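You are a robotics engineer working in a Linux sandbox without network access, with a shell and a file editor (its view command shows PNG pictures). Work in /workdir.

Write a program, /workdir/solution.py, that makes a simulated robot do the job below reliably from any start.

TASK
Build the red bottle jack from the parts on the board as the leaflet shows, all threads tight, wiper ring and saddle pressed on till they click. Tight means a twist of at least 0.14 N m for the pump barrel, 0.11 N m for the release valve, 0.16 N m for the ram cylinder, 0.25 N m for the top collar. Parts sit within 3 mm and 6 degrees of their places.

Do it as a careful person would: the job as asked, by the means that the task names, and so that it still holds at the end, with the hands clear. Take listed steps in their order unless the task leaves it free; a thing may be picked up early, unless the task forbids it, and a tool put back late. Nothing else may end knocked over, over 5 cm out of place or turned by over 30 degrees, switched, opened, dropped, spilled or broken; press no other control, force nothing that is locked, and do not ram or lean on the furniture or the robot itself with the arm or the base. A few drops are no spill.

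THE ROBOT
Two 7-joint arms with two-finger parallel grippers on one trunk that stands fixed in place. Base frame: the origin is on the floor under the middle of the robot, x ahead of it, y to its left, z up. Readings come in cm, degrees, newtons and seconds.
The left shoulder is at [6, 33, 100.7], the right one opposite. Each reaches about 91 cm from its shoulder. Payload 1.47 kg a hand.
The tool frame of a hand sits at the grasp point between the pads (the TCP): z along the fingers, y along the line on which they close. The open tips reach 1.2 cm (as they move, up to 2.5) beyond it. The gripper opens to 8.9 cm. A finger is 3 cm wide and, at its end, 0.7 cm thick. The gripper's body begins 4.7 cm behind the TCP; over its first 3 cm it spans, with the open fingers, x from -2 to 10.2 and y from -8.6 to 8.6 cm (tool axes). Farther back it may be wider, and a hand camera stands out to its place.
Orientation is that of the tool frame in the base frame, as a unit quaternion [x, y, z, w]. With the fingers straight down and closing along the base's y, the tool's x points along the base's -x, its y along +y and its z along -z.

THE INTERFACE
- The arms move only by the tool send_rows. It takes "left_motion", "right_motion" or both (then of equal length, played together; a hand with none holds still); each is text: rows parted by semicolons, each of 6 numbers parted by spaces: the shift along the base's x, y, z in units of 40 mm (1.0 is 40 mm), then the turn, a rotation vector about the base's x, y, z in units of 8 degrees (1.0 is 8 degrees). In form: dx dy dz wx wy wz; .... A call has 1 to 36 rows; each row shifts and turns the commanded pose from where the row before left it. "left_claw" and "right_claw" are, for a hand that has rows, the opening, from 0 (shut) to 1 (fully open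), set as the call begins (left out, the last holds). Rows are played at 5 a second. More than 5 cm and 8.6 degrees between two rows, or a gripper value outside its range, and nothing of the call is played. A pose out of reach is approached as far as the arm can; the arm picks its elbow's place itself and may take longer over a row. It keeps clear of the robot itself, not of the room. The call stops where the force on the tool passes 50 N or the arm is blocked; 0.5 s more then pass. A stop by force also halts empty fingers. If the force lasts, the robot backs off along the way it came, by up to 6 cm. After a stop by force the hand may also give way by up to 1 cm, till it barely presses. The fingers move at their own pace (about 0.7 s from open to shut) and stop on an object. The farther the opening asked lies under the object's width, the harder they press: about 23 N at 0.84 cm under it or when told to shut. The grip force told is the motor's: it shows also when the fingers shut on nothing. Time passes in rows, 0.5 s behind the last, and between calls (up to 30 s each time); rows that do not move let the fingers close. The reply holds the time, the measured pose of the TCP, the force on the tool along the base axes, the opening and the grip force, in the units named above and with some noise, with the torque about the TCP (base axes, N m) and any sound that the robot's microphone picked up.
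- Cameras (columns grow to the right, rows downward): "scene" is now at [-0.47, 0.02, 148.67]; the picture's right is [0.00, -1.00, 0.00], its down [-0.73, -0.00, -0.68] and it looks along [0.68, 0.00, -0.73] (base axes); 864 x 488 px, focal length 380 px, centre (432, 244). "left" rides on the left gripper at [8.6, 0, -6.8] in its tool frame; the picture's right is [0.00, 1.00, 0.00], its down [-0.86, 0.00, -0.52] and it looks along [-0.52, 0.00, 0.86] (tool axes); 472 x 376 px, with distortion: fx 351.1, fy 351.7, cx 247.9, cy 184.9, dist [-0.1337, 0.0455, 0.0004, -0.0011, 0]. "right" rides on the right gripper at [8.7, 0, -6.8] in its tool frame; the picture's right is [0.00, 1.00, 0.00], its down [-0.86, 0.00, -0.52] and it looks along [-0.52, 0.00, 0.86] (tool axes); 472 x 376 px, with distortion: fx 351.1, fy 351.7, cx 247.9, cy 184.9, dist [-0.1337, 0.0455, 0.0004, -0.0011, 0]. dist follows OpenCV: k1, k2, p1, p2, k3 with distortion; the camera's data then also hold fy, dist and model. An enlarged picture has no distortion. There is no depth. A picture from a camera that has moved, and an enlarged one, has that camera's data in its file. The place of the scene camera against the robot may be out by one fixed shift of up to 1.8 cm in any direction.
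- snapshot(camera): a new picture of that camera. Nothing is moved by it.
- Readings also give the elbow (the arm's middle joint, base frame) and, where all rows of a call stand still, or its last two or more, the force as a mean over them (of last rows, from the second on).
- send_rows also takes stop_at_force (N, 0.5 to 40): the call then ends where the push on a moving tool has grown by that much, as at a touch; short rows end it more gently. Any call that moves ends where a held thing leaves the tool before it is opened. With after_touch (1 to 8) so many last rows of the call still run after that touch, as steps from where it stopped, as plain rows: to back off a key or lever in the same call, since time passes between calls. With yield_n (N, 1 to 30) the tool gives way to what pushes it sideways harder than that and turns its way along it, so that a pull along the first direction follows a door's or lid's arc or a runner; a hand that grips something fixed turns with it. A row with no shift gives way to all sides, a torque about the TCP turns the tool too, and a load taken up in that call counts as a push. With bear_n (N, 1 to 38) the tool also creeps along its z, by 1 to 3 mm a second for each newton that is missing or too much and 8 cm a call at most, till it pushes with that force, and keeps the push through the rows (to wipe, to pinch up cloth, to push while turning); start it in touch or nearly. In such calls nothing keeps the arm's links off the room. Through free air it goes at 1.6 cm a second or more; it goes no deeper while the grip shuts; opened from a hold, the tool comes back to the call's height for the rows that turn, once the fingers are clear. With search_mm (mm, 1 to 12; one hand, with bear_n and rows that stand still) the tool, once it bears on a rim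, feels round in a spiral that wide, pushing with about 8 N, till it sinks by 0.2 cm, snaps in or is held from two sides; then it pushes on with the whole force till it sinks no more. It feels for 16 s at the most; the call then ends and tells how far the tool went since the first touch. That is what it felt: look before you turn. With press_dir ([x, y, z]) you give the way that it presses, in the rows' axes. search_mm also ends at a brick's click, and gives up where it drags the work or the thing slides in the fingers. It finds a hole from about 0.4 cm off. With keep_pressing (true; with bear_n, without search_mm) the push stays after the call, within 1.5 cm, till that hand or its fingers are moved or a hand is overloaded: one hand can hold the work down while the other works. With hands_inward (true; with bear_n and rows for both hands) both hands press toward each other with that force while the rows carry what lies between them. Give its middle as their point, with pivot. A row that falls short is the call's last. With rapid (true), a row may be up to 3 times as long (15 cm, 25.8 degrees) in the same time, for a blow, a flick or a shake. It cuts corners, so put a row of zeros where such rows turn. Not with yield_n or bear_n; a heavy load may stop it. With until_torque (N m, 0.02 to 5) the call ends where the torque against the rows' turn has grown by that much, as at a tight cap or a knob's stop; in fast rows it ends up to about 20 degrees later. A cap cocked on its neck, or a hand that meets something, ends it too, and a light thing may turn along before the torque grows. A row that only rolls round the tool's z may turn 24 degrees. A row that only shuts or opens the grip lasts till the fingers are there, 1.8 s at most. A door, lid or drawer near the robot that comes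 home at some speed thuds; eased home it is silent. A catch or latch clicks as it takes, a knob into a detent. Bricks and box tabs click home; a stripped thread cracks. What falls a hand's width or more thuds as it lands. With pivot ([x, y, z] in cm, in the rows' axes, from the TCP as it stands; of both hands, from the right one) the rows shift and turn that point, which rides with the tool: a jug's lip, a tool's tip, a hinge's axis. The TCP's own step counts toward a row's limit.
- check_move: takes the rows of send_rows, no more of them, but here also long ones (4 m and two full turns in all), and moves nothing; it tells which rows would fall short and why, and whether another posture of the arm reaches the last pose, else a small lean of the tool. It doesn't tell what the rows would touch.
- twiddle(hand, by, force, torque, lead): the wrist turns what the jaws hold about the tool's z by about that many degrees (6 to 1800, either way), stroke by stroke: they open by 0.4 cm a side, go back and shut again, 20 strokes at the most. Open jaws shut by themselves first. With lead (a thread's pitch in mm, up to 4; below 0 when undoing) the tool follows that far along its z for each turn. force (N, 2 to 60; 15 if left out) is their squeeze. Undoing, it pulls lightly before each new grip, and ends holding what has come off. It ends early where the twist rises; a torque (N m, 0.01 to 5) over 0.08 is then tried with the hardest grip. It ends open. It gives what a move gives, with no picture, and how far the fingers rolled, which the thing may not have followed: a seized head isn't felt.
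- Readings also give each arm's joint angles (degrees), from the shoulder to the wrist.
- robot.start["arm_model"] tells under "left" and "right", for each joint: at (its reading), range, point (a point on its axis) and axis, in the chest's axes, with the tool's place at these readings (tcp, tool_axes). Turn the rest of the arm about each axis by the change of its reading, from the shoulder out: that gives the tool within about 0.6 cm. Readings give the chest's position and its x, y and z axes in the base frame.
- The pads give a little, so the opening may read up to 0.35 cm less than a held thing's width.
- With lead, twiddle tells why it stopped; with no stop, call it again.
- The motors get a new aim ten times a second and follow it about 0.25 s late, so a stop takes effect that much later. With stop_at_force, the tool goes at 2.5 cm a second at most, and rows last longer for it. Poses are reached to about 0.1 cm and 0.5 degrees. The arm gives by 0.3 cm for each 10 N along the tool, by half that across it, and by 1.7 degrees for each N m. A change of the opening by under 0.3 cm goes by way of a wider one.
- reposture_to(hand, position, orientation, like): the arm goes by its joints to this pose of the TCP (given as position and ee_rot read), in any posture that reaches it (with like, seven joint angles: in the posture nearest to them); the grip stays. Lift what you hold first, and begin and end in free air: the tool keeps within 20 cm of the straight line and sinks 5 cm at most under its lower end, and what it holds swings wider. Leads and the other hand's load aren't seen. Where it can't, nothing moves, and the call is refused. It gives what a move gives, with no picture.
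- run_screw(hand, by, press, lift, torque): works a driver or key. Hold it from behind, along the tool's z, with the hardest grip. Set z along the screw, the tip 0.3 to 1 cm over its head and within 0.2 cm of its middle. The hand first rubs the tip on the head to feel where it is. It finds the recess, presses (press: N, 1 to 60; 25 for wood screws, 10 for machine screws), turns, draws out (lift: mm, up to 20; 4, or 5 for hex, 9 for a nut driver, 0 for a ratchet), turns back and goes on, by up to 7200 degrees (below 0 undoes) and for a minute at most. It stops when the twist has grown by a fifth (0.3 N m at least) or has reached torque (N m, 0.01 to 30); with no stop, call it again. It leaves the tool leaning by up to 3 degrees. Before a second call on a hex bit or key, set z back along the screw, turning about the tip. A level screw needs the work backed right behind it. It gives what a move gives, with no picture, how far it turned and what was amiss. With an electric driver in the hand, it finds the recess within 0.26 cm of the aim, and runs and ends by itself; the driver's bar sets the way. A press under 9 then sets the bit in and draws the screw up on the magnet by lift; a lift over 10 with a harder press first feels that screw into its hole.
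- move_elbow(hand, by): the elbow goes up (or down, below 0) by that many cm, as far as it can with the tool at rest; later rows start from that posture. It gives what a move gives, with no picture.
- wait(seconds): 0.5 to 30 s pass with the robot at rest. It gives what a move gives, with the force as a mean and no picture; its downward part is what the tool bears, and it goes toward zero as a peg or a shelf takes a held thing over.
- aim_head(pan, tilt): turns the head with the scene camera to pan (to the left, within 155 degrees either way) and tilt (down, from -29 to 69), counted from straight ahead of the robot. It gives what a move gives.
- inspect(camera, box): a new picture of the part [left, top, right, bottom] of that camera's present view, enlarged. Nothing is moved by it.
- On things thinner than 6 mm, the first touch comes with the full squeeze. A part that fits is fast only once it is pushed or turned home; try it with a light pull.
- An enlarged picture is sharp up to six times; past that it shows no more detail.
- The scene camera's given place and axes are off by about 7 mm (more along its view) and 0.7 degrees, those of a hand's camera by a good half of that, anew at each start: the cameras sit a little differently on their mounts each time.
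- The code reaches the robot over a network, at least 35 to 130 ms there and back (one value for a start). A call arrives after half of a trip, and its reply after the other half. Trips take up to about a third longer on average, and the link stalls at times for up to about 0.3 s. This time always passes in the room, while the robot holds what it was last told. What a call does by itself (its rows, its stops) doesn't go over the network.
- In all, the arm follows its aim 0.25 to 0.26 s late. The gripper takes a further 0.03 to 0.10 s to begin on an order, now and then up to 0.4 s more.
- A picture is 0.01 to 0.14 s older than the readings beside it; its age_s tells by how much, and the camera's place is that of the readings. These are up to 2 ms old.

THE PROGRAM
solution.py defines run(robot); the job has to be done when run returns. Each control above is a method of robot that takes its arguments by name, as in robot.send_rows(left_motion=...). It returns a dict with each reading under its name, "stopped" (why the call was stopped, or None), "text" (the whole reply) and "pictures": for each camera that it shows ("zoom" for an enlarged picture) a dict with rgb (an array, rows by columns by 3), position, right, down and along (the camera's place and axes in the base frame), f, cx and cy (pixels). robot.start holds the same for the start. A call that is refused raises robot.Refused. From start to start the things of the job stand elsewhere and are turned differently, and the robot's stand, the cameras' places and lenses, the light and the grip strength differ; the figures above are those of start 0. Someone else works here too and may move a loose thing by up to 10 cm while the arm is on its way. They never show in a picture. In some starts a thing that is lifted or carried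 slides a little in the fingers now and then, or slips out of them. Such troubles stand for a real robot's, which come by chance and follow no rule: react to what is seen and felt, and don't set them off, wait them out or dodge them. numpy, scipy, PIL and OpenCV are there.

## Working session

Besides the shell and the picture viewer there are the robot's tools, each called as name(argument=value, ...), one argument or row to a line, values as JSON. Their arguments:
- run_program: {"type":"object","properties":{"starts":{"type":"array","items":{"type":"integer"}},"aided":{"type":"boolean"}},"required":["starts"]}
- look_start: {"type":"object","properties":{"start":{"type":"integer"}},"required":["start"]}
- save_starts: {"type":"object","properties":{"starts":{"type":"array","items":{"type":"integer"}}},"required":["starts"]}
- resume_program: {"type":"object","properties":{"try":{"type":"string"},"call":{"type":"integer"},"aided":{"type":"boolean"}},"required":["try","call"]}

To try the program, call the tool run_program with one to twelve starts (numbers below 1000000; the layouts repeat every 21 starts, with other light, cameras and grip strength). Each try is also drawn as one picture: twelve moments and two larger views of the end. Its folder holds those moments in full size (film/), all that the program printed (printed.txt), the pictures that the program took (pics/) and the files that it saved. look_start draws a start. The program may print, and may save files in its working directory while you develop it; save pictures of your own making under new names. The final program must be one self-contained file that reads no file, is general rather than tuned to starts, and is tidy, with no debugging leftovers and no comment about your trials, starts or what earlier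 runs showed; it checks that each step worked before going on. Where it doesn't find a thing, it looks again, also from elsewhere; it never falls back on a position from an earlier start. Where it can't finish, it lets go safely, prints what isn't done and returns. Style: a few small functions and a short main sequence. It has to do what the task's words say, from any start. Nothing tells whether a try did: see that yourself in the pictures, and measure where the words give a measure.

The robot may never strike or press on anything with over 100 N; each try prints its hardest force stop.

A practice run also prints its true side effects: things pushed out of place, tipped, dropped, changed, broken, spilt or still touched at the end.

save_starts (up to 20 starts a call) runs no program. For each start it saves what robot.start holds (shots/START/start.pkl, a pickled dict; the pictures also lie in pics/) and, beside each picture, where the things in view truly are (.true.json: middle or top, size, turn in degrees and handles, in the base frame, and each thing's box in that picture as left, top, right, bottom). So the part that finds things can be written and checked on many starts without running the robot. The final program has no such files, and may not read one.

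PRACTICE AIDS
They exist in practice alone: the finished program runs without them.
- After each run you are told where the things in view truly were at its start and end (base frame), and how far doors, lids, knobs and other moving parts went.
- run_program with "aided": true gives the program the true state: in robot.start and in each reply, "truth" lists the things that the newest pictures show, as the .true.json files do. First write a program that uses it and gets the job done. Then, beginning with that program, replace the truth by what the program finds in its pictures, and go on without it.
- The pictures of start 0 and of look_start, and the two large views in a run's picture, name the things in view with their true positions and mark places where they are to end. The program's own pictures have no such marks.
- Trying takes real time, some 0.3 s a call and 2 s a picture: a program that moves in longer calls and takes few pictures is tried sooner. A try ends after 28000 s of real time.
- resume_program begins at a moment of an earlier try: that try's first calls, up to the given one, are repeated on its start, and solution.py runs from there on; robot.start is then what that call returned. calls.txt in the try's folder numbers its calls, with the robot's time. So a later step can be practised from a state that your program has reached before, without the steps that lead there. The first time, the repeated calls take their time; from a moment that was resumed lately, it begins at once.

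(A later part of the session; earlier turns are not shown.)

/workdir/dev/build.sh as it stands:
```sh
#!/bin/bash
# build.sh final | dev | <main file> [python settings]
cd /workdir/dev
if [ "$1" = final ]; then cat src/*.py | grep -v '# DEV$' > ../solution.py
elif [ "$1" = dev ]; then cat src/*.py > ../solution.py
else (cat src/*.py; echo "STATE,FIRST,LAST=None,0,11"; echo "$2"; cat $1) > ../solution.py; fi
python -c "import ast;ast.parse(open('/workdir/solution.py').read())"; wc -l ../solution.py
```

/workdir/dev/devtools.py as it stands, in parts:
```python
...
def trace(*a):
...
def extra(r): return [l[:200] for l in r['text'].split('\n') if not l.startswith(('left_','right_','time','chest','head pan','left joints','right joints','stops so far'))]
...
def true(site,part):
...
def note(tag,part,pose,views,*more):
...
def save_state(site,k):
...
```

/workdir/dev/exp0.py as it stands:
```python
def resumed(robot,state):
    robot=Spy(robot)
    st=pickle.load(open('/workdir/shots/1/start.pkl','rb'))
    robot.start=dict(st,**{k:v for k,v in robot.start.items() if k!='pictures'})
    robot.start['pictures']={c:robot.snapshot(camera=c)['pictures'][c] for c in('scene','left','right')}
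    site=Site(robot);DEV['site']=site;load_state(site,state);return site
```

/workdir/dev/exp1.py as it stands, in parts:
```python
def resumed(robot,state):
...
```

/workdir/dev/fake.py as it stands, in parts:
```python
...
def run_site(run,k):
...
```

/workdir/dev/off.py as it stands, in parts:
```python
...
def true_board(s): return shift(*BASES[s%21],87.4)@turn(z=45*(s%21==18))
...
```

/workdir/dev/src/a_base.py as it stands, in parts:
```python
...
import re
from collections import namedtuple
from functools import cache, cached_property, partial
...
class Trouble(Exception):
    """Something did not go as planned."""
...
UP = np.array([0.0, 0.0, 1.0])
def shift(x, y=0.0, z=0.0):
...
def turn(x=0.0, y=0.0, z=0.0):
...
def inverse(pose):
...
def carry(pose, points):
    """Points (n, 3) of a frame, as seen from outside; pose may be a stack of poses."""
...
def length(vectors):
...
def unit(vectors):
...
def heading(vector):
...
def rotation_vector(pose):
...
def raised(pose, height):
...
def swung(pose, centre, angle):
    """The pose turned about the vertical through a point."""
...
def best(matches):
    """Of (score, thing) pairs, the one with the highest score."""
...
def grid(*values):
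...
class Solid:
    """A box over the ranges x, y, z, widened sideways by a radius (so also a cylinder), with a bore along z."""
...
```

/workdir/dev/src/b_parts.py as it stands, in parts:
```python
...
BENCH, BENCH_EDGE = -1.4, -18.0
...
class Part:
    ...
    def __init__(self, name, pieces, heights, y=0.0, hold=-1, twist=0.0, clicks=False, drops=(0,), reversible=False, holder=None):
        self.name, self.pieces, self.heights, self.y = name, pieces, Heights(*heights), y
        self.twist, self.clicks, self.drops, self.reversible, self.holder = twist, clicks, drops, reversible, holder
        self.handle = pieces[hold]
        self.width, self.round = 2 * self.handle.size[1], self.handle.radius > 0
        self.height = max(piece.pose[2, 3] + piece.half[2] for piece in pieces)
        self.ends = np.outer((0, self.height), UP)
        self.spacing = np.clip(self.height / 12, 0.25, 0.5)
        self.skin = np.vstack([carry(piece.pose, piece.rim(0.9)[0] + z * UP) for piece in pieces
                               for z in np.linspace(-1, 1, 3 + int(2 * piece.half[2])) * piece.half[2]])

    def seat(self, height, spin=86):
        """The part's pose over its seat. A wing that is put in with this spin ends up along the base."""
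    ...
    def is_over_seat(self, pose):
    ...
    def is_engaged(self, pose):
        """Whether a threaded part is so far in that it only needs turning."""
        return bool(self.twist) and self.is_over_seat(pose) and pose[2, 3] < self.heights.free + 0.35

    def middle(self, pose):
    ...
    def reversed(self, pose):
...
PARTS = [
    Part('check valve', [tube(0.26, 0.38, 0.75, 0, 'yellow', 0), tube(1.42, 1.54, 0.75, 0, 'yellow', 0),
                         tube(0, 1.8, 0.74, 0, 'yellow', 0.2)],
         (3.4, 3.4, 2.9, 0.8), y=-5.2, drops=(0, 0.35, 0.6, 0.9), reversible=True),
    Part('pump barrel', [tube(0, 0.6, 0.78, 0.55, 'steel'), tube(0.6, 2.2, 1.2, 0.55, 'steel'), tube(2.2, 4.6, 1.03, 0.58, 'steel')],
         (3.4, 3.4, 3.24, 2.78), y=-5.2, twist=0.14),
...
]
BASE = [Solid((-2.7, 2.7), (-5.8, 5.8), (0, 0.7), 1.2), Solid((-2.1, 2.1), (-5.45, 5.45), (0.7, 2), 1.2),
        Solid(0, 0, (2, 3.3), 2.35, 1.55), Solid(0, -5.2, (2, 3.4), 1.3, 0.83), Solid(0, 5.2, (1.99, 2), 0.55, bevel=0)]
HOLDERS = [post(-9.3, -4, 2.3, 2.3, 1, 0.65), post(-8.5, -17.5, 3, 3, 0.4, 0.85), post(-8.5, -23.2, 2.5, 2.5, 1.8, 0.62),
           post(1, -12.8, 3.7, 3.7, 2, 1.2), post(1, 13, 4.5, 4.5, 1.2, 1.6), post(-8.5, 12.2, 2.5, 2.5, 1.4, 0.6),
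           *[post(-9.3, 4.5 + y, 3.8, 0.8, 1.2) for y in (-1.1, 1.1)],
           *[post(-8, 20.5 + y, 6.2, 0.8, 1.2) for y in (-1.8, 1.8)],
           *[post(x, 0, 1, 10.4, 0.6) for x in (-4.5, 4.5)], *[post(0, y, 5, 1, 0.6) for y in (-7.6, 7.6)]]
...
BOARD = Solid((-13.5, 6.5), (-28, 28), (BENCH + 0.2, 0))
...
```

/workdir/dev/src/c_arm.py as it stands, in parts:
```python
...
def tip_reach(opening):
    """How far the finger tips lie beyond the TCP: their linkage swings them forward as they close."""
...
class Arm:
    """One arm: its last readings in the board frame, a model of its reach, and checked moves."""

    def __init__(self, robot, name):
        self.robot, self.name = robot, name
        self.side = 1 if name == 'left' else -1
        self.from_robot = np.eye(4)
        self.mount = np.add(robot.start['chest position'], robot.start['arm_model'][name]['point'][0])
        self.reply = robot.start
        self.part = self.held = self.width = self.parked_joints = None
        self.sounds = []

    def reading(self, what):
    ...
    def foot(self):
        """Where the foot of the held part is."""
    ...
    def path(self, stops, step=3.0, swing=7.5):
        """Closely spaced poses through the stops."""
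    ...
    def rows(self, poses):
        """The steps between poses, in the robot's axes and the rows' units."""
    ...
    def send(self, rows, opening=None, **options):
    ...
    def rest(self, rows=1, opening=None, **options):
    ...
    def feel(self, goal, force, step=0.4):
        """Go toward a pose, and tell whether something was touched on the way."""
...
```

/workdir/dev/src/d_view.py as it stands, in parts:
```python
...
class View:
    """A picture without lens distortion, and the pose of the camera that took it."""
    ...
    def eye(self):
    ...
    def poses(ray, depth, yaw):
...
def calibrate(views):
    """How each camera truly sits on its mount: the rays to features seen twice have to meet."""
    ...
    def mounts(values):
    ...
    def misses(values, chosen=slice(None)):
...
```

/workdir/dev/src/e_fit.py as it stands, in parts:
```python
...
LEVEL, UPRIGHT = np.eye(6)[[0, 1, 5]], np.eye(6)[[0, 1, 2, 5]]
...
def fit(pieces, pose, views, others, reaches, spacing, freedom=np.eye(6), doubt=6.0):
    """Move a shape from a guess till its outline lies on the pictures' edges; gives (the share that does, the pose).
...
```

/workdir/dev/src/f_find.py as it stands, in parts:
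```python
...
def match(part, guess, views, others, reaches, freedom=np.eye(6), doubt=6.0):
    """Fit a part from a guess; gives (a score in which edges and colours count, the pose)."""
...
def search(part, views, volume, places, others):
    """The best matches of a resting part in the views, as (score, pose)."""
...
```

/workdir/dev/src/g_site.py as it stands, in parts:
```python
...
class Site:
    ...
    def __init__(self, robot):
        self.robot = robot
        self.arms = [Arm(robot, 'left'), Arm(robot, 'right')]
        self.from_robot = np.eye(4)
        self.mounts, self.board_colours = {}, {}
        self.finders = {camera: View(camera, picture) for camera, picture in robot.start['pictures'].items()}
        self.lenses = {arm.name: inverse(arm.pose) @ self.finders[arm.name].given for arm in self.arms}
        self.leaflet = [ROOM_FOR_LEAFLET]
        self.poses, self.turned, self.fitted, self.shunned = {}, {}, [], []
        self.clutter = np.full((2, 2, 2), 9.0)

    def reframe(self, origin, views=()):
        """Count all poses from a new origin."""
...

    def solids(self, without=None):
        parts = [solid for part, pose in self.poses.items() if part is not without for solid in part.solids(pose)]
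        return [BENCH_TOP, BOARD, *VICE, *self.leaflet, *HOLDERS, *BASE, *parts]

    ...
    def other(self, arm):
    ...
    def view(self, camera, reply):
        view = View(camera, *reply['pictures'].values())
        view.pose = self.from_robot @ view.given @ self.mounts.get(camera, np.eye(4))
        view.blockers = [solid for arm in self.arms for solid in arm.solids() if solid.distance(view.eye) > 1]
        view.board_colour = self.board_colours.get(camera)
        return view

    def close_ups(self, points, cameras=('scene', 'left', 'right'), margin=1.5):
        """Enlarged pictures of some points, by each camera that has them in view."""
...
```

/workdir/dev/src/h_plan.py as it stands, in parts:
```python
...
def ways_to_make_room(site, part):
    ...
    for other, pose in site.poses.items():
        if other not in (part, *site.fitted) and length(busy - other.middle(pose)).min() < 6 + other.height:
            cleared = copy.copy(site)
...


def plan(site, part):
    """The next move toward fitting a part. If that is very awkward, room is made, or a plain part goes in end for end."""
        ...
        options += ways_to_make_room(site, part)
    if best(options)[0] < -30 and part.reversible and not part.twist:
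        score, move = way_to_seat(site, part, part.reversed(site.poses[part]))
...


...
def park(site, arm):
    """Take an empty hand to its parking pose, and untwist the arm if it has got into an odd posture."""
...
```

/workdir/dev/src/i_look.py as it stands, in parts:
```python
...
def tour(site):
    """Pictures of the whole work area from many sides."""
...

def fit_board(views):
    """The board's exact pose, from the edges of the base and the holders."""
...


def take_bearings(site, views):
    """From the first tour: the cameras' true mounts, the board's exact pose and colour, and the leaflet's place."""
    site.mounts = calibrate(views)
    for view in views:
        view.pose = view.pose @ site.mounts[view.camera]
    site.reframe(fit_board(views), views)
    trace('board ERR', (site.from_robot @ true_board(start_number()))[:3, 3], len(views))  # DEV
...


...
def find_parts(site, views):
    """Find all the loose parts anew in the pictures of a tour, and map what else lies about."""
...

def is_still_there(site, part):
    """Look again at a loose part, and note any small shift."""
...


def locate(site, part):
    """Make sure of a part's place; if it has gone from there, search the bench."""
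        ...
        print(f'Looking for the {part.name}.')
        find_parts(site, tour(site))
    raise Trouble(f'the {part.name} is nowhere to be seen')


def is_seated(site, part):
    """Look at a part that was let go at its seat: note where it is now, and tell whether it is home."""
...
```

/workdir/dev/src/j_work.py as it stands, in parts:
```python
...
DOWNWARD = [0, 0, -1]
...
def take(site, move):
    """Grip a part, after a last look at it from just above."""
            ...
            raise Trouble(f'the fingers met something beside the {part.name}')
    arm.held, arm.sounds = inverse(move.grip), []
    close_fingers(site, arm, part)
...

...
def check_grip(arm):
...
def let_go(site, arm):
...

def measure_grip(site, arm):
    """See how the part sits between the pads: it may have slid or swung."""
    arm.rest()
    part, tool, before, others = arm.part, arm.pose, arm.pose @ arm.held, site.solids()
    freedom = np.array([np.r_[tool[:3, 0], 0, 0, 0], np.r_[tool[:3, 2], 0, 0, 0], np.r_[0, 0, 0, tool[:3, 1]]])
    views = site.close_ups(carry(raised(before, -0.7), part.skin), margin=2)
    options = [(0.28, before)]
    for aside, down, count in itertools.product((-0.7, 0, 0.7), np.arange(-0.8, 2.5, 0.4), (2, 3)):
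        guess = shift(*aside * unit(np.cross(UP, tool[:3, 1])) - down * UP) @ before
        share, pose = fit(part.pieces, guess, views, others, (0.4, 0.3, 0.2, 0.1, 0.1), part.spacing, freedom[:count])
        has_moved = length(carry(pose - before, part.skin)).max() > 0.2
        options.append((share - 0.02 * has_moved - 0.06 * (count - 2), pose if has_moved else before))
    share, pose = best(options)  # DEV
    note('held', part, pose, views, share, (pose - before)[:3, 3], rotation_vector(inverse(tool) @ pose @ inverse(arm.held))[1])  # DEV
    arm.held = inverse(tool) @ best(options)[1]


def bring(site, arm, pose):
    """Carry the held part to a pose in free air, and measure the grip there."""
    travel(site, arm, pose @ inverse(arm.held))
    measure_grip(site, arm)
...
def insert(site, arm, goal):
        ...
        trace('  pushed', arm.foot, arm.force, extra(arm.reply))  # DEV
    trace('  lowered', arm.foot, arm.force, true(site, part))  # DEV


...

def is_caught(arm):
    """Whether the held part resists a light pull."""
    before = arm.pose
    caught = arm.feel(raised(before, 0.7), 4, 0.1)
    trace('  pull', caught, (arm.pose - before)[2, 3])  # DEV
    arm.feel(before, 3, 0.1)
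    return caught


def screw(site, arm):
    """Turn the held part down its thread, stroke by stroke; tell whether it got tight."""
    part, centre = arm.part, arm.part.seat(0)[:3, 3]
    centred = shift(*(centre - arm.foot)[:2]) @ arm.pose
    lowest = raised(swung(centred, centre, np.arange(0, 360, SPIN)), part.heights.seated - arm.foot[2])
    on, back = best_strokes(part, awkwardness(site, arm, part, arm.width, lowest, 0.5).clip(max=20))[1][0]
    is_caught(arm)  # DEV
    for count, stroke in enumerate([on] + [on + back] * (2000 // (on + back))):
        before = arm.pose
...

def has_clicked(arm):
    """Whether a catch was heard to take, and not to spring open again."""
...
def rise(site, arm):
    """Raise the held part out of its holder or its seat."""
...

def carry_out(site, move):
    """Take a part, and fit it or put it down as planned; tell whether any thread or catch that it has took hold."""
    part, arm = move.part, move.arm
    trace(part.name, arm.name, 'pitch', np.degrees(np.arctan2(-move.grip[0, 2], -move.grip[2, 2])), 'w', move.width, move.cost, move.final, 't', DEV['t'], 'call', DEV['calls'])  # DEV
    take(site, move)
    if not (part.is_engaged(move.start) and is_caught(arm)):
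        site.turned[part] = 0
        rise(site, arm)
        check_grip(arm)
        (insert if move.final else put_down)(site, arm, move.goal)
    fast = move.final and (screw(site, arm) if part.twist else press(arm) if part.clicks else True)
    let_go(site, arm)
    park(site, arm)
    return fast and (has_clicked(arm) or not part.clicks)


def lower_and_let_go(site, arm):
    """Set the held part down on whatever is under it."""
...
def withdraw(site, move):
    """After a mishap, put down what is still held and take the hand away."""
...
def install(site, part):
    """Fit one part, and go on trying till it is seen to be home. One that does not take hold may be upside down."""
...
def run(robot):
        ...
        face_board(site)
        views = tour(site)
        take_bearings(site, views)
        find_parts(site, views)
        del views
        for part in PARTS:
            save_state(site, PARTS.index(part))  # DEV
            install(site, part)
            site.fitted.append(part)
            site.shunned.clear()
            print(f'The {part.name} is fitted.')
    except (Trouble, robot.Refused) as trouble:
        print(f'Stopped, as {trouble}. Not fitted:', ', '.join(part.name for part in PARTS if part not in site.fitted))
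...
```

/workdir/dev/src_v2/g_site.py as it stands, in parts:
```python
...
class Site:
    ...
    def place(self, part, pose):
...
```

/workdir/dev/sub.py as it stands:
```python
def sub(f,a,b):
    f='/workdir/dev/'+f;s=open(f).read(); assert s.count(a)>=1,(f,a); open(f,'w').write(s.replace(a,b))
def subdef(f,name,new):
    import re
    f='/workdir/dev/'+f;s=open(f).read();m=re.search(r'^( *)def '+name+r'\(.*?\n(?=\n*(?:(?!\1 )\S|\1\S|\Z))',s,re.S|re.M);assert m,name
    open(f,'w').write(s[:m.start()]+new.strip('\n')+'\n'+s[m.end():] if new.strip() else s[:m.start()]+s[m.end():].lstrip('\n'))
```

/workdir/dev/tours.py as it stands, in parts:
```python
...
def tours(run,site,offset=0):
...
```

```bash
cd /workdir/dev; cp -r src src_v4; cat > t.py <<'E'
from sub import *
sub('src/b_parts.py','''        """Whether a threaded part is so far in that it only needs turning."""
        return bool(self.twist) and self.is_over_seat(pose)''','''        """Whether the part is so far in that it only needs turning or pressing."""
        return self.fastens and self.is_over_seat(pose)''')
sub('src/b_parts.py',"        self.handle = pieces[hold]\n","        self.handle, self.fastens = pieces[hold], bool(twist or clicks)\n")
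sub('src/b_parts.py',"BASE = [Solid((-2.7","WIPER_RING = PARTS[-2]\nBASE = [Solid((-2.7")
sub('src/c_arm.py','''    def __init__(self, robot, name):
        self.robot, self.name = robot, name''','''    def __init__(self, robot, name, sounds):
        self.robot, self.name, self.sounds = robot, name, sounds''')
sub('src/c_arm.py',"        self.sounds = []\n","")
sub('src/g_site.py','''        self.robot = robot
        self.arms = [Arm(robot, 'left'), Arm(robot, 'right')]''','''        self.robot, self.sounds = robot, []
        self.arms = [Arm(robot, name, self.sounds) for name in ('left', 'right')]''')
sub('src/g_site.py',"self.poses, self.turned, self.fitted, self.shunned = {}, {}, [], []","self.poses, self.fitted, self.shunned = {}, [], []\n        self.turned, self.tries, self.misses = Counter(), Counter(), Counter()")
sub('src/a_base.py',"from collections import namedtuple","from collections import Counter, namedtuple")
sub('src/h_plan.py',"part.reversible and not part.twist:","part.reversible and not part.fastens:")
sub('src/h_plan.py','''        if other not in (part, *site.fitted) and length(busy - other.middle(pose)).min() < 6 + other.height:''',
'''        is_loose = other not in (part, *site.fitted) and not other.is_engaged(pose)
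        if is_loose and length(busy - other.middle(pose)).min() < 6 + other.height:''')
sub('src/j_work.py',"arm.held, arm.sounds = inverse(move.grip), []","arm.held = inverse(move.grip)")
subdef('src/j_work.py','measure_grip','''
def measure_grip(site, arm):
    """See how the part sits between the pads: it may have slid or swung."""
    arm.rest()
    part, tool, before, others = arm.part, arm.pose, arm.pose @ arm.held, site.solids()
    freedom = np.array([np.r_[tool[:3, 0], 0, 0, 0], np.r_[tool[:3, 2], 0, 0, 0], np.r_[0, 0, 0, tool[:3, 1]]])
    views = site.close_ups(carry(raised(before, -0.7), part.skin), margin=2)
    aside, down = grid((-0.7, 0, 0.7), np.arange(-0.8, 2.5, 0.4))
    slid = shift(*np.outer(unit(np.cross(UP, tool[:3, 1])), aside) - np.outer(UP, down)) @ before
    pads = tool @ shift(0, 0, tip_reach(arm.width) - 0.6)
    tipped = pads @ turn(y=np.arange(-45, 46, 5)) @ inverse(pads) @ before
    options = [(0.28, before)]
    for guess, count in [*itertools.product(slid, (2, 3)), *itertools.product(tipped, (3,))]:
        share, pose = fit(part.pieces, guess, views, others, (0.4, 0.3, 0.2, 0.1, 0.1), part.spacing, freedom[:count])
        has_moved = length(carry(pose - before, part.skin)).max() > 0.2
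        options.append((share - 0.02 * has_moved - 0.06 * (count - 2), pose if has_moved else before))
    share, pose = best(options)  # DEV
    note('held', part, pose, views, share, (pose - before)[:3, 3], rotation_vector(inverse(tool) @ pose @ inverse(arm.held))[1])  # DEV
    arm.held = inverse(tool) @ best(options)[1]
''')
sub('src/j_work.py','''    trace('  lowered', arm.foot, arm.force, true(site, part))  # DEV
''','''    trace('  lowered', arm.foot, arm.force, '' if part.clicks else true(site, part))  # DEV
    if arm.foot[2] > max(bottom + 0.6, heights.clear - 4):
        raise Trouble(f'the {part.name} sticks on its way in')
''')
subdef('src/j_work.py','is_caught','''
def is_caught(arm):
    """Whether the held part resists a light pull."""
    before, pull = arm.pose, 6 if arm.part.twist else 3
    for _ in range(30):
        arm.send(arm.rows(raised(before, np.r_[0, [0.1] * 5])))
        caught = arm.force[2] < -pull
        if caught or (arm.pose - before)[2, 3] > 0.4:
            break
    trace('  pull', caught, (arm.pose - before)[2, 3], arm.force, _)  # DEV
    arm.feel(before, 3, 0.1)
    return caught
''')
sub('src/j_work.py',"    is_caught(arm)  # DEV\n","")
subdef('src/j_work.py','has_clicked','''
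def has_clicked(site):
    return 'snap' in site.sounds or 'click' in site.sounds


def has_sprung(site, part):
    """Whether a catch was heard to spring open. The wiper ring's is light, and a push on the ram can undo it."""
    heard = [sound for sound in site.sounds if sound in ('snap', 'click', 'pop')]
    return 'pop' in (heard[-1:] if part is WIPER_RING else heard)
''')
subdef('src/j_work.py','press','''
def press(site, arm):
    """Press the held part on, harder and harder; tell whether it clicked."""
    for force in (5, 8, 11):
        if not has_clicked(site):
            arm.rest(8, bear_n=force, press_dir=DOWNWARD)
            trace('  press', force, arm.foot, arm.force, extra(arm.reply))  # DEV
    return has_clicked(site)
''')
subdef('src/j_work.py','carry_out','''
def carry_out(site, move):
    """Take a part, and fit it or put it down as planned; tell whether any thread or catch that it has took hold."""
    part, arm, engaged = move.part, move.arm, move.part.is_engaged(move.start)
    trace(part.name, arm.name, 'pitch', np.degrees(np.arctan2(-move.grip[0, 2], -move.grip[2, 2])), 'w', move.width, move.cost, move.final, 't', DEV['t'], 'call', DEV['calls'])  # DEV
    take(site, move)
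    caught = engaged and is_caught(arm)
    if not (engaged if part.clicks else caught):
        site.turned[part] = 0
        rise(site, arm)
        check_grip(arm)
        (insert if move.final else put_down)(site, arm, move.goal)
    fast = move.final and (screw(site, arm) if part.twist else caught or not part.clicks or press(site, arm))
    let_go(site, arm)
    park(site, arm)
    return fast
''')
subdef('src/j_work.py','install','''
def attempt(site, part):
    """Make one move toward fitting a part; tell whether it is then home. One that does not take hold may be upside down."""
    locate(site, part)
    move = plan(site, part)
    try:
        fast = carry_out(site, move)
        site.misses[part] += move.final and not fast
    except (Trouble, site.robot.Refused) as trouble:
        print(f'Trying again, as {trouble}.')
        trace('TROUBLE', trouble, 'call', DEV['calls'])  # DEV
        site.shunned.append((move.goal if move.arm.part else move.start) @ move.grip)
        withdraw(site, move)
        fast = move.final and not part.fastens and part.is_over_seat(site.poses[part])
    if fast and is_seated(site, part):
        return True
    if has_board_moved(site):
        survey(site)
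    if move.part is not part:
        locate(site, move.part)
    if part.reversible and site.misses[part] > part.clicks:
        site.poses[part], site.misses[part] = part.reversed(part.seat(part.heights.seated)), 0
    return False


def build(site):
    """Fit the parts in the leaflet's order, going back to any that has sprung loose."""
    while len(site.fitted) < len(PARTS):
        part = PARTS[len(site.fitted)]
        if not site.tries[part]: save_state(site, PARTS.index(part))  # DEV
        site.tries[part] += 1
        if site.tries[part] > 16:
            raise Trouble(f'the {part.name} could not be fitted')
        site.sounds.clear()
        if attempt(site, part):
            print(f'The {part.name} is fitted.')
            site.fitted.append(part)
            site.shunned.clear()
        if part.clicks and has_sprung(site, part):
            print('A catch has sprung open.')
            site.fitted = [part for part in site.fitted if not part.clicks]
''')
sub('src/j_work.py','''        views = tour(site)
        take_bearings(site, views)
        find_parts(site, views)
        del views
        for part in PARTS:
            save_state(site, PARTS.index(part))  # DEV
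            install(site, part)
            site.fitted.append(part)
            site.shunned.clear()
            print(f'The {part.name} is fitted.')
''','''        survey(site)
        build(site)
''')
subdef('src/i_look.py','fit_board','''
def fit_board(views, others):
    """The board's exact pose, from the edges of the base and the holders."""
    board = np.eye(4)
    for _ in range(2):
        share, board = best(fit([*BASE, BOARD], guess, views, others, (1, 0.7, 0.5, 0.3, 0.3, 0.2), 1, UPRIGHT)
                            for guess in shift(*grid((-1.5, 0, 1.5), (-1.5, 0, 1.5), (-0.7, 0.7))) @ board)
        trace('board', share, board[:3, 3])  # DEV
    if share < 0.5:
        raise Trouble('the base of the jack is not in sight')
    return fit([*BASE, *HOLDERS, BOARD], board, views, others, (0.3, 0.2, 0.2, 0.1, 0.1, 0.1), 0.5, UPRIGHT)[1]


def has_board_moved(site):
    views = site.close_ups(np.transpose(grid((-18, 17), (-17, 17), (BENCH, 4))), margin=0)
    share, board = fit([*BASE, *HOLDERS, BOARD], np.eye(4), views, site.jack(), (0.6, 0.4, 0.3, 0.2, 0.2, 0.2), 0.5, LEVEL)
    trace('  board check', share, board[:2, 3], heading(board[:3, 0]))  # DEV
    return share < 0.4 or length(board[:2, 3]) > 0.2
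''')
sub('src/i_look.py','''"""From the first tour: the cameras' true mounts, the board's exact pose and colour, and the leaflet's place."""
    site.mounts = calibrate(views)
    for view in views:
        view.pose = view.pose @ site.mounts[view.camera]
    site.reframe(fit_board(views), views)''','''"""From a tour: the cameras' true mounts, the board's exact pose and colour, and the leaflet's place."""
    for camera, error in calibrate(views).items():
        site.mounts[camera] = site.mounts[camera] @ error
    for view in views:
        view.pose = site.from_robot @ view.given @ site.mounts[view.camera]
    site.reframe(fit_board(views, site.jack()), views)''')
sub('src/i_look.py','''def is_still_there''','''def survey(site):
    views = tour(site)
    take_bearings(site, views)
    find_parts(site, views)


def is_still_there''')
sub('src/i_look.py',"        find_parts(site, tour(site))\n","        survey(site)\n")
sub('src/g_site.py','''        self.mounts, self.board_colours = {}, {}
        self.finders = {camera: View(camera, picture) for camera, picture in robot.start['pictures'].items()}
''','''        self.finders = {camera: View(camera, picture) for camera, picture in robot.start['pictures'].items()}
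        self.mounts, self.board_colours = dict.fromkeys(self.finders, np.eye(4)), {}
''')
sub('src/g_site.py',"self.mounts.get(camera, np.eye(4))","self.mounts[camera]")
sub('src/g_site.py','''    def solids(self, without=None):''','''    def jack(self):
        return [solid for part in self.fitted for solid in part.solids(self.poses[part])]

    def solids(self, without=None):''')
E
python t.py; ./build.sh dev; cat off.py | head -12; cat > t.py <<'E'
from tours import *
import off
k=int(sys.argv[1])
for d in sorted(glob.glob('/workdir/runs/02[12]_*'))[k::2]:
    run=os.path.basename(d)
    if not os.path.exists(d+'/state0.pkl'): continue
    states=[(int(l.split()[3]),int(l.split()[1])) for l in open(d+'/trace.txt') if l.startswith('STATE')]
    P=[(int(l.split()[0]),l.split()[2],re.search("camera': '(\\w+)",l)[1]) for l in open(d+'/log.txt') if "'camera'" in l]
    calls=[P[i][0] for i in range(len(P)-3) if [p[1:] for p in P[i:i+3]]==[('inspect','scene')]*3 and P[i+2][0]==P[i][0]+2]
    site=run_site(run,0);T=tours(run,site)
    for n in sorted({0,min(1,len(T)-1),len(T)-1}):
        views=T[n];st=max([s for c,s in states if c<calls[n]],default=0);site=run_site(run,st)
        share, board = fit([*BASE, *HOLDERS, BOARD], np.eye(4), views[2:5], site.jack(), (0.6, 0.4, 0.3, 0.2, 0.2, 0.2), 0.5, LEVEL)
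        out=[run,n,st,'check',share,board[:2,3],heading(board[:3,0])]
        if n:
            import io
            take_bearings.__globals__['start_number']=lambda:int(run.split('start')[1])
            with contextlib.redirect_stdout(io.StringIO()) as s:
                try: take_bearings(site,views)
                except Trouble as e: out.append(e)
            out+=[l.split()[1] for l in s.getvalue().split('\n') if re.match('board \d|leaflet',l)]
        E=site.from_robot@true_board(int(run.split('start')[1]))
        trace(*out,'ERR',E[:3,3],heading(E[:3,0]))
E
export OMP_NUM_THREADS=1; python t.py 0 > /tmp/a 2>&1 & python t.py 1; wait; cat /tmp/a
```

```text
1802 ../solution.py
import sys,os,glob
for f in sorted(glob.glob('/workdir/dev/src/*.py')): exec(compile(open(f).read(),f,'exec'))
BASES={0:(57,4),5:(57,4),1:(62,-1),17:(62,-1),2:(62,9),7:(62,9),3:(67,-11),4:(67,-11),16:(67,-11),6:(67,-1),8:(62,-6),9:(67,4),12:(67,4),19:(67,4),10:(62,4),13:(62,4),15:(62,4),11:(57,-1),14:(62,-11),20:(67,9),18:(48.08,53.74)}
def true_board(s): return shift(*BASES[s%21],87.4)@turn(z=45*(s%21==18))
def load(s,true=True):
    B,log,TR=pickle.load(open(f'/workdir/dev/data/s{s}.pkl','rb'))
    views=[View(c,p) for c,p in log]
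    for v in views:v.pose=inverse(B)@v.given
    f=f'/workdir/dev/data/m{s}.pkl'
    if not os.path.exists(f): pickle.dump(calibrate(views),open(f,'wb'))
    M=pickle.load(open(f,'rb'));T=true_board(s)
    for v in views:v.pose=inverse(T if true else B)@v.given@M[v.camera]
021_start27 0 0 check 0.65 [-0.01 -0.02] -0.05 ERR [0.05 0.03 0.01] 0.05
021_start29 0 0 check 0.63 [-0.04 -0.01] -0.01 ERR [-0.05 -0.01 0.03] 0.06
021_start29 1 7 check 0.64 [-0.01 -0.01] -0.03 0.62 0.62 0.64 ERR [-0.06 -0. 0.03] 0.06
021_start29 3 7 check 0.64 [-0.01 -0. ] -0.04 0.62 0.62 0.64 ERR [-0.06 -0.01 0.02] 0.05
021_start38 0 0 check 0.66 [-0.05 -0.01] 0.01 ERR [0.01 0.02 0.07] -0.06
021_start38 1 8 check 0.67 [-0.02 0.02] -0.01 0.66 0.66 0.64 ERR [-0. 0. 0.07] -0.01
021_start38 4 10 check 0.68 [ 0. -0.01] -0.01 0.66 0.66 0.63 ERR [-0.04 0.02 0.06] -0.01
022_start25 0 0 check 0.61 [-0.01 -0. ] -0.01 ERR [ 0.09 -0.06 0.05] 0.02
022_start25 1 7 check 0.62 [-0.03 0.02] -0.04 0.63 0.63 0.62 ERR [ 0.12 -0.07 0.07] 0.06
022_start25 3 7 check 0.64 [-0.04 0.02] -0.04 0.64 0.64 0.62 ERR [ 0.11 -0.08 0.1 ] 0.05
022_start32 0 0 check 0.64 [-0.01 -0. ] -0.0 ERR [-0.02 0.03 0.04] -0.13
022_start32 1 0 check 0.64 [-0.01 -0.01] -0.01 0.63 0.63 0.6 ERR [-0.02 0.03 0.04] -0.14
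022_start32 2 2 check 0.4 [-0.72 -0.36] -0.41 0.62 0.62 0.59 ERR [1.13 0.53 0.04] 2.05
022_start40 0 0 check 0.62 [-0.02 -0.05] 0.03 ERR [-0.02 0.06 0. ] 0.04
022_start54 0 0 check 0.66 [-0.02 -0. ] 0.03 ERR [0.03 0.01 0.04] 0.02
022_start54 1 1 check 0.65 [0.03 0.02] 0.05 0.64 0.64 0.61 ERR [ 0. -0.01 -0.01] -0.03
/workdir/dev/t.py:21: SyntaxWarning: invalid escape sequence '\d'
  out+=[l.split()[1] for l in s.getvalue().split('\n') if re.match('board \d|leaflet',l)]
021_start22 0 0 check 0.39 [-0.01 -0.08] 0.01 ERR [-0.01 -1.69 0.08] -0.13
021_start28 0 0 check 0.65 [-0. -0.03] 0.04 ERR [-0.04 0.1 0.07] 0.02
021_start28 1 10 check 0.67 [ 0.03 -0.06] -0.05 0.66 0.66 0.63 ERR [-0.08 0.14 0.06] 0.06
021_start33 0 0 check 0.65 [0. 0.] -0.05 ERR [ 0.01 -0.04 0.02] 0.04
021_start41 0 0 check 0.64 [-0.01 -0.01] -0.03 ERR [-0. -0.07 0.1 ] -0.06
021_start41 1 2 check 0.65 [-0. -0.] -0.02 0.63 0.63 0.58 ERR [-0.01 -0.05 0.03] -0.06
021_start41 2 6 check 0.61 [-0.01 -0.02] -0.04 0.62 0.62 0.59 ERR [-0. -0.04 0.07] -0.01
022_start30 0 0 check 0.66 [-0.01 -0.01] -0.02 ERR [0.04 0.02 0.03] 0.09
022_start30 1 8 check 0.67 [ 0.01 -0.02] -0.03 0.68 0.68 0.63 ERR [-0. 0.03 0.07] 0.1
022_start30 2 9 check 0.67 [ 0. -0.03] -0.04 0.67 0.67 0.62 ERR [0.01 0.03 0.07] 0.11
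022_start36 0 0 check 0.63 [-0.02 -0.02] 0.01 ERR [-0.09 0.06 0.03] -0.07
022_start43 0 0 check 0.67 [-0.03 -0.02] 0.01 ERR [0.02 0.03 0. ] 0.06/workdir/dev/t.py:21: SyntaxWarning: invalid escape sequence '\d'
  out+=[l.split()[1] for l in s.getvalue().split('\n') if re.match('board \d|leaflet',l)]
```

```bash
cd /workdir/dev; python - <<'E'
from sub import *
sub('src/i_look.py',"return share < 0.4 or length","return share < 0.5 or length")
E
cat exp0.py - > exp1.py <<'E'
def run(robot):
    site=resumed(robot,'/workdir/runs/022_start43/state10.pkl');robot=site.robot
    L,R=site.arms;p=PARTS[10];R.part,R.width,R.held=p,3.0,inverse(R.pose)@p.seat(15.05);del site.poses[p]
    L.parked_joints=L.reading('joint angles')
    for f in (8,12,16,20,20):
        if 'pop' not in site.sounds: R.rest(8,bear_n=f,press_dir=DOWNWARD)
    let_go(site,R);park(site,R);print(site.sounds,has_sprung(site,p),is_seated(site,p))
    site.fitted=PARTS[:9];build(site)
E
./build.sh exp1.py ""
```

```text
1818 ../solution.py
```

resume_program(
  try="022_start43",
  call=1163,
  aided=true,
)

```text
start 43: the program ran to its end; ended at 1772 s after 79 calls; force stops 0; side effects: none; picture: runs/027_start43/film.png
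truly, at the start (base frame, cm): check valve middle [47.2, 12.8, 86.9], turned -2.0 degrees; pump plunger middle [63.0, -26.9, 90.1], turned 7.0 degrees; tank seal middle [54.0, 19.5, 88.9], turned -90.0 degrees; oil tank middle [61.6, 24.0, 92.2], turned 165.0 degrees; ram middle [63.0, -13.8, 94.5], turned -90.0 degrees; pump barrel middle [62.4, -31.6, 88.3], turned 41.0 degrees; release valve middle [53.5, 11.2, 89.4], turned -90.0 degrees; ram cylinder middle [76.2, 26.0, 91.6], turned 39.0 degrees; top collar middle [71.5, -11.8, 87.2], turned 5.0 degrees; wiper ring middle [52.7, 3.5, 89.0], turned -90.0 degrees; saddle middle [46.5, -9.4, 87.1], turned -145.0 degrees; vice jaw middle [45.7, -43.5, 93.0], slid to 0.0 (shut 0.0, open 8.0); vice screw bar middle [38.3, -43.5, 90.6], turned to 0.0 degrees (shut 0.0, open 200.0); jack board middle [58.5, -1.0, 87.7], turned -90.0 degrees; jack base middle [62.0, -1.0, 89.1], turned -90.0 degrees
truly, at the end (base frame, cm): pump plunger middle [62.0, -6.2, 93.9], turned -14.0 degrees; tank seal middle [62.0, -1.0, 89.7], turned 74.0 degrees; oil tank middle [62.0, -1.0, 94.8], turned 179.0 degrees; ram middle [62.0, -1.0, 96.5], turned -54.0 degrees; pump barrel middle [62.0, -6.2, 92.5], turned 75.0 degrees; release valve middle [62.0, 4.2, 90.3], turned -88.0 degrees; top collar middle [62.0, -1.0, 100.8], turned 12.0 degrees; wiper ring middle [62.0, -1.0, 102.6], turned -171.0 degrees; saddle middle [62.0, -1.0, 103.6], turned -120.0 degrees; vice jaw middle [45.7, -43.5, 93.0], slid to 0.0 (shut 0.0, open 8.0); vice screw bar middle [38.3, -43.5, 90.6], turned to 0.0 degrees (shut 0.0, open 200.0); jack leaflet middle [60.1, 53.1, 99.3], turned -89.0 degrees
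truly, parts that move: vice jaw slides from 0 (shut) to 80 (open) mm: 0 at the start, 0 to 0 on the way, 0 at the end; vice screw bar turns from 0 (shut) to 200 (open) degrees: 0 at the start, 0 to 0 on the way, 0 at the end; rag drawer slides from 0 (shut) to 320 (open) mm: 0 at the start, 0 to 0 on the way, 0 at the end; tool drawer slides from 0 (shut) to 320 (open) mm: 0 at the start, 0 to 0 on the way, 0 at the end
['pop'] True True
The wiper ring is fitted.
The saddle is fitted.
```

```bash
cd /workdir/runs; cut -c1-150 027_start43/trace.txt | head -50
```

```text
 SOUND 6 ['heard: pop']
 #1 seated slr 1.08 [ 0.07 0. -0.03] tilt 0.0 ERR [-0.05 -0.03 -0.08] 0
STATE 9 call 16 t 1691.6 cpu 1s rss 162MB
 #2 still slr 1.29 tilt 0.0 ERR [ 0.06 -0.05 0.03] 0
wiper ring left pitch -10.0 w 3.2 9.0 True t 1691.6 call 19
 shut 3.12 [0.4 0.4 0.6] 26.8
 pull False 0.43 [-0.8 -0.5 1. ] 3
 SOUND 38 ['heard: snap']
 press 5 [ 0.05 0. 14.71] [ 0.5 -0.5 4.7] ['heard: snap']
 #3 seated slr 1.29 [ 0.06 -0.02 0.02] tilt 0.0 ERR [ 0.04 -0.05 0.05] 0
STATE 10 call 49 t 1734.2 cpu 2s rss 163MB
 #4 still slr 1.12 tilt 0.0 ERR [-0.03 -0.03 -0. ] 0
saddle right pitch -10.0 w 3.0 2.74 True t 1734.2 call 52
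 shut 2.91 [ 0.5 -2.1 0.9] 26.5
 pull True 0.24 [-1.4 -0.1 -5.6] 2
 #5 seated slr 1.1 [ 0.02 -0. -0.01] tilt 0.0 ERR [ 0. -0.03 -0.06] 0
```

```bash
cd /workdir/dev; ./build.sh dev; df -h /workdir | tail -1; du -sh /workdir/runs
```

```text
1802 ../solution.py
/dev/vda        252G  6.8G   75G   9% /
4.8G	/workdir/runs
```

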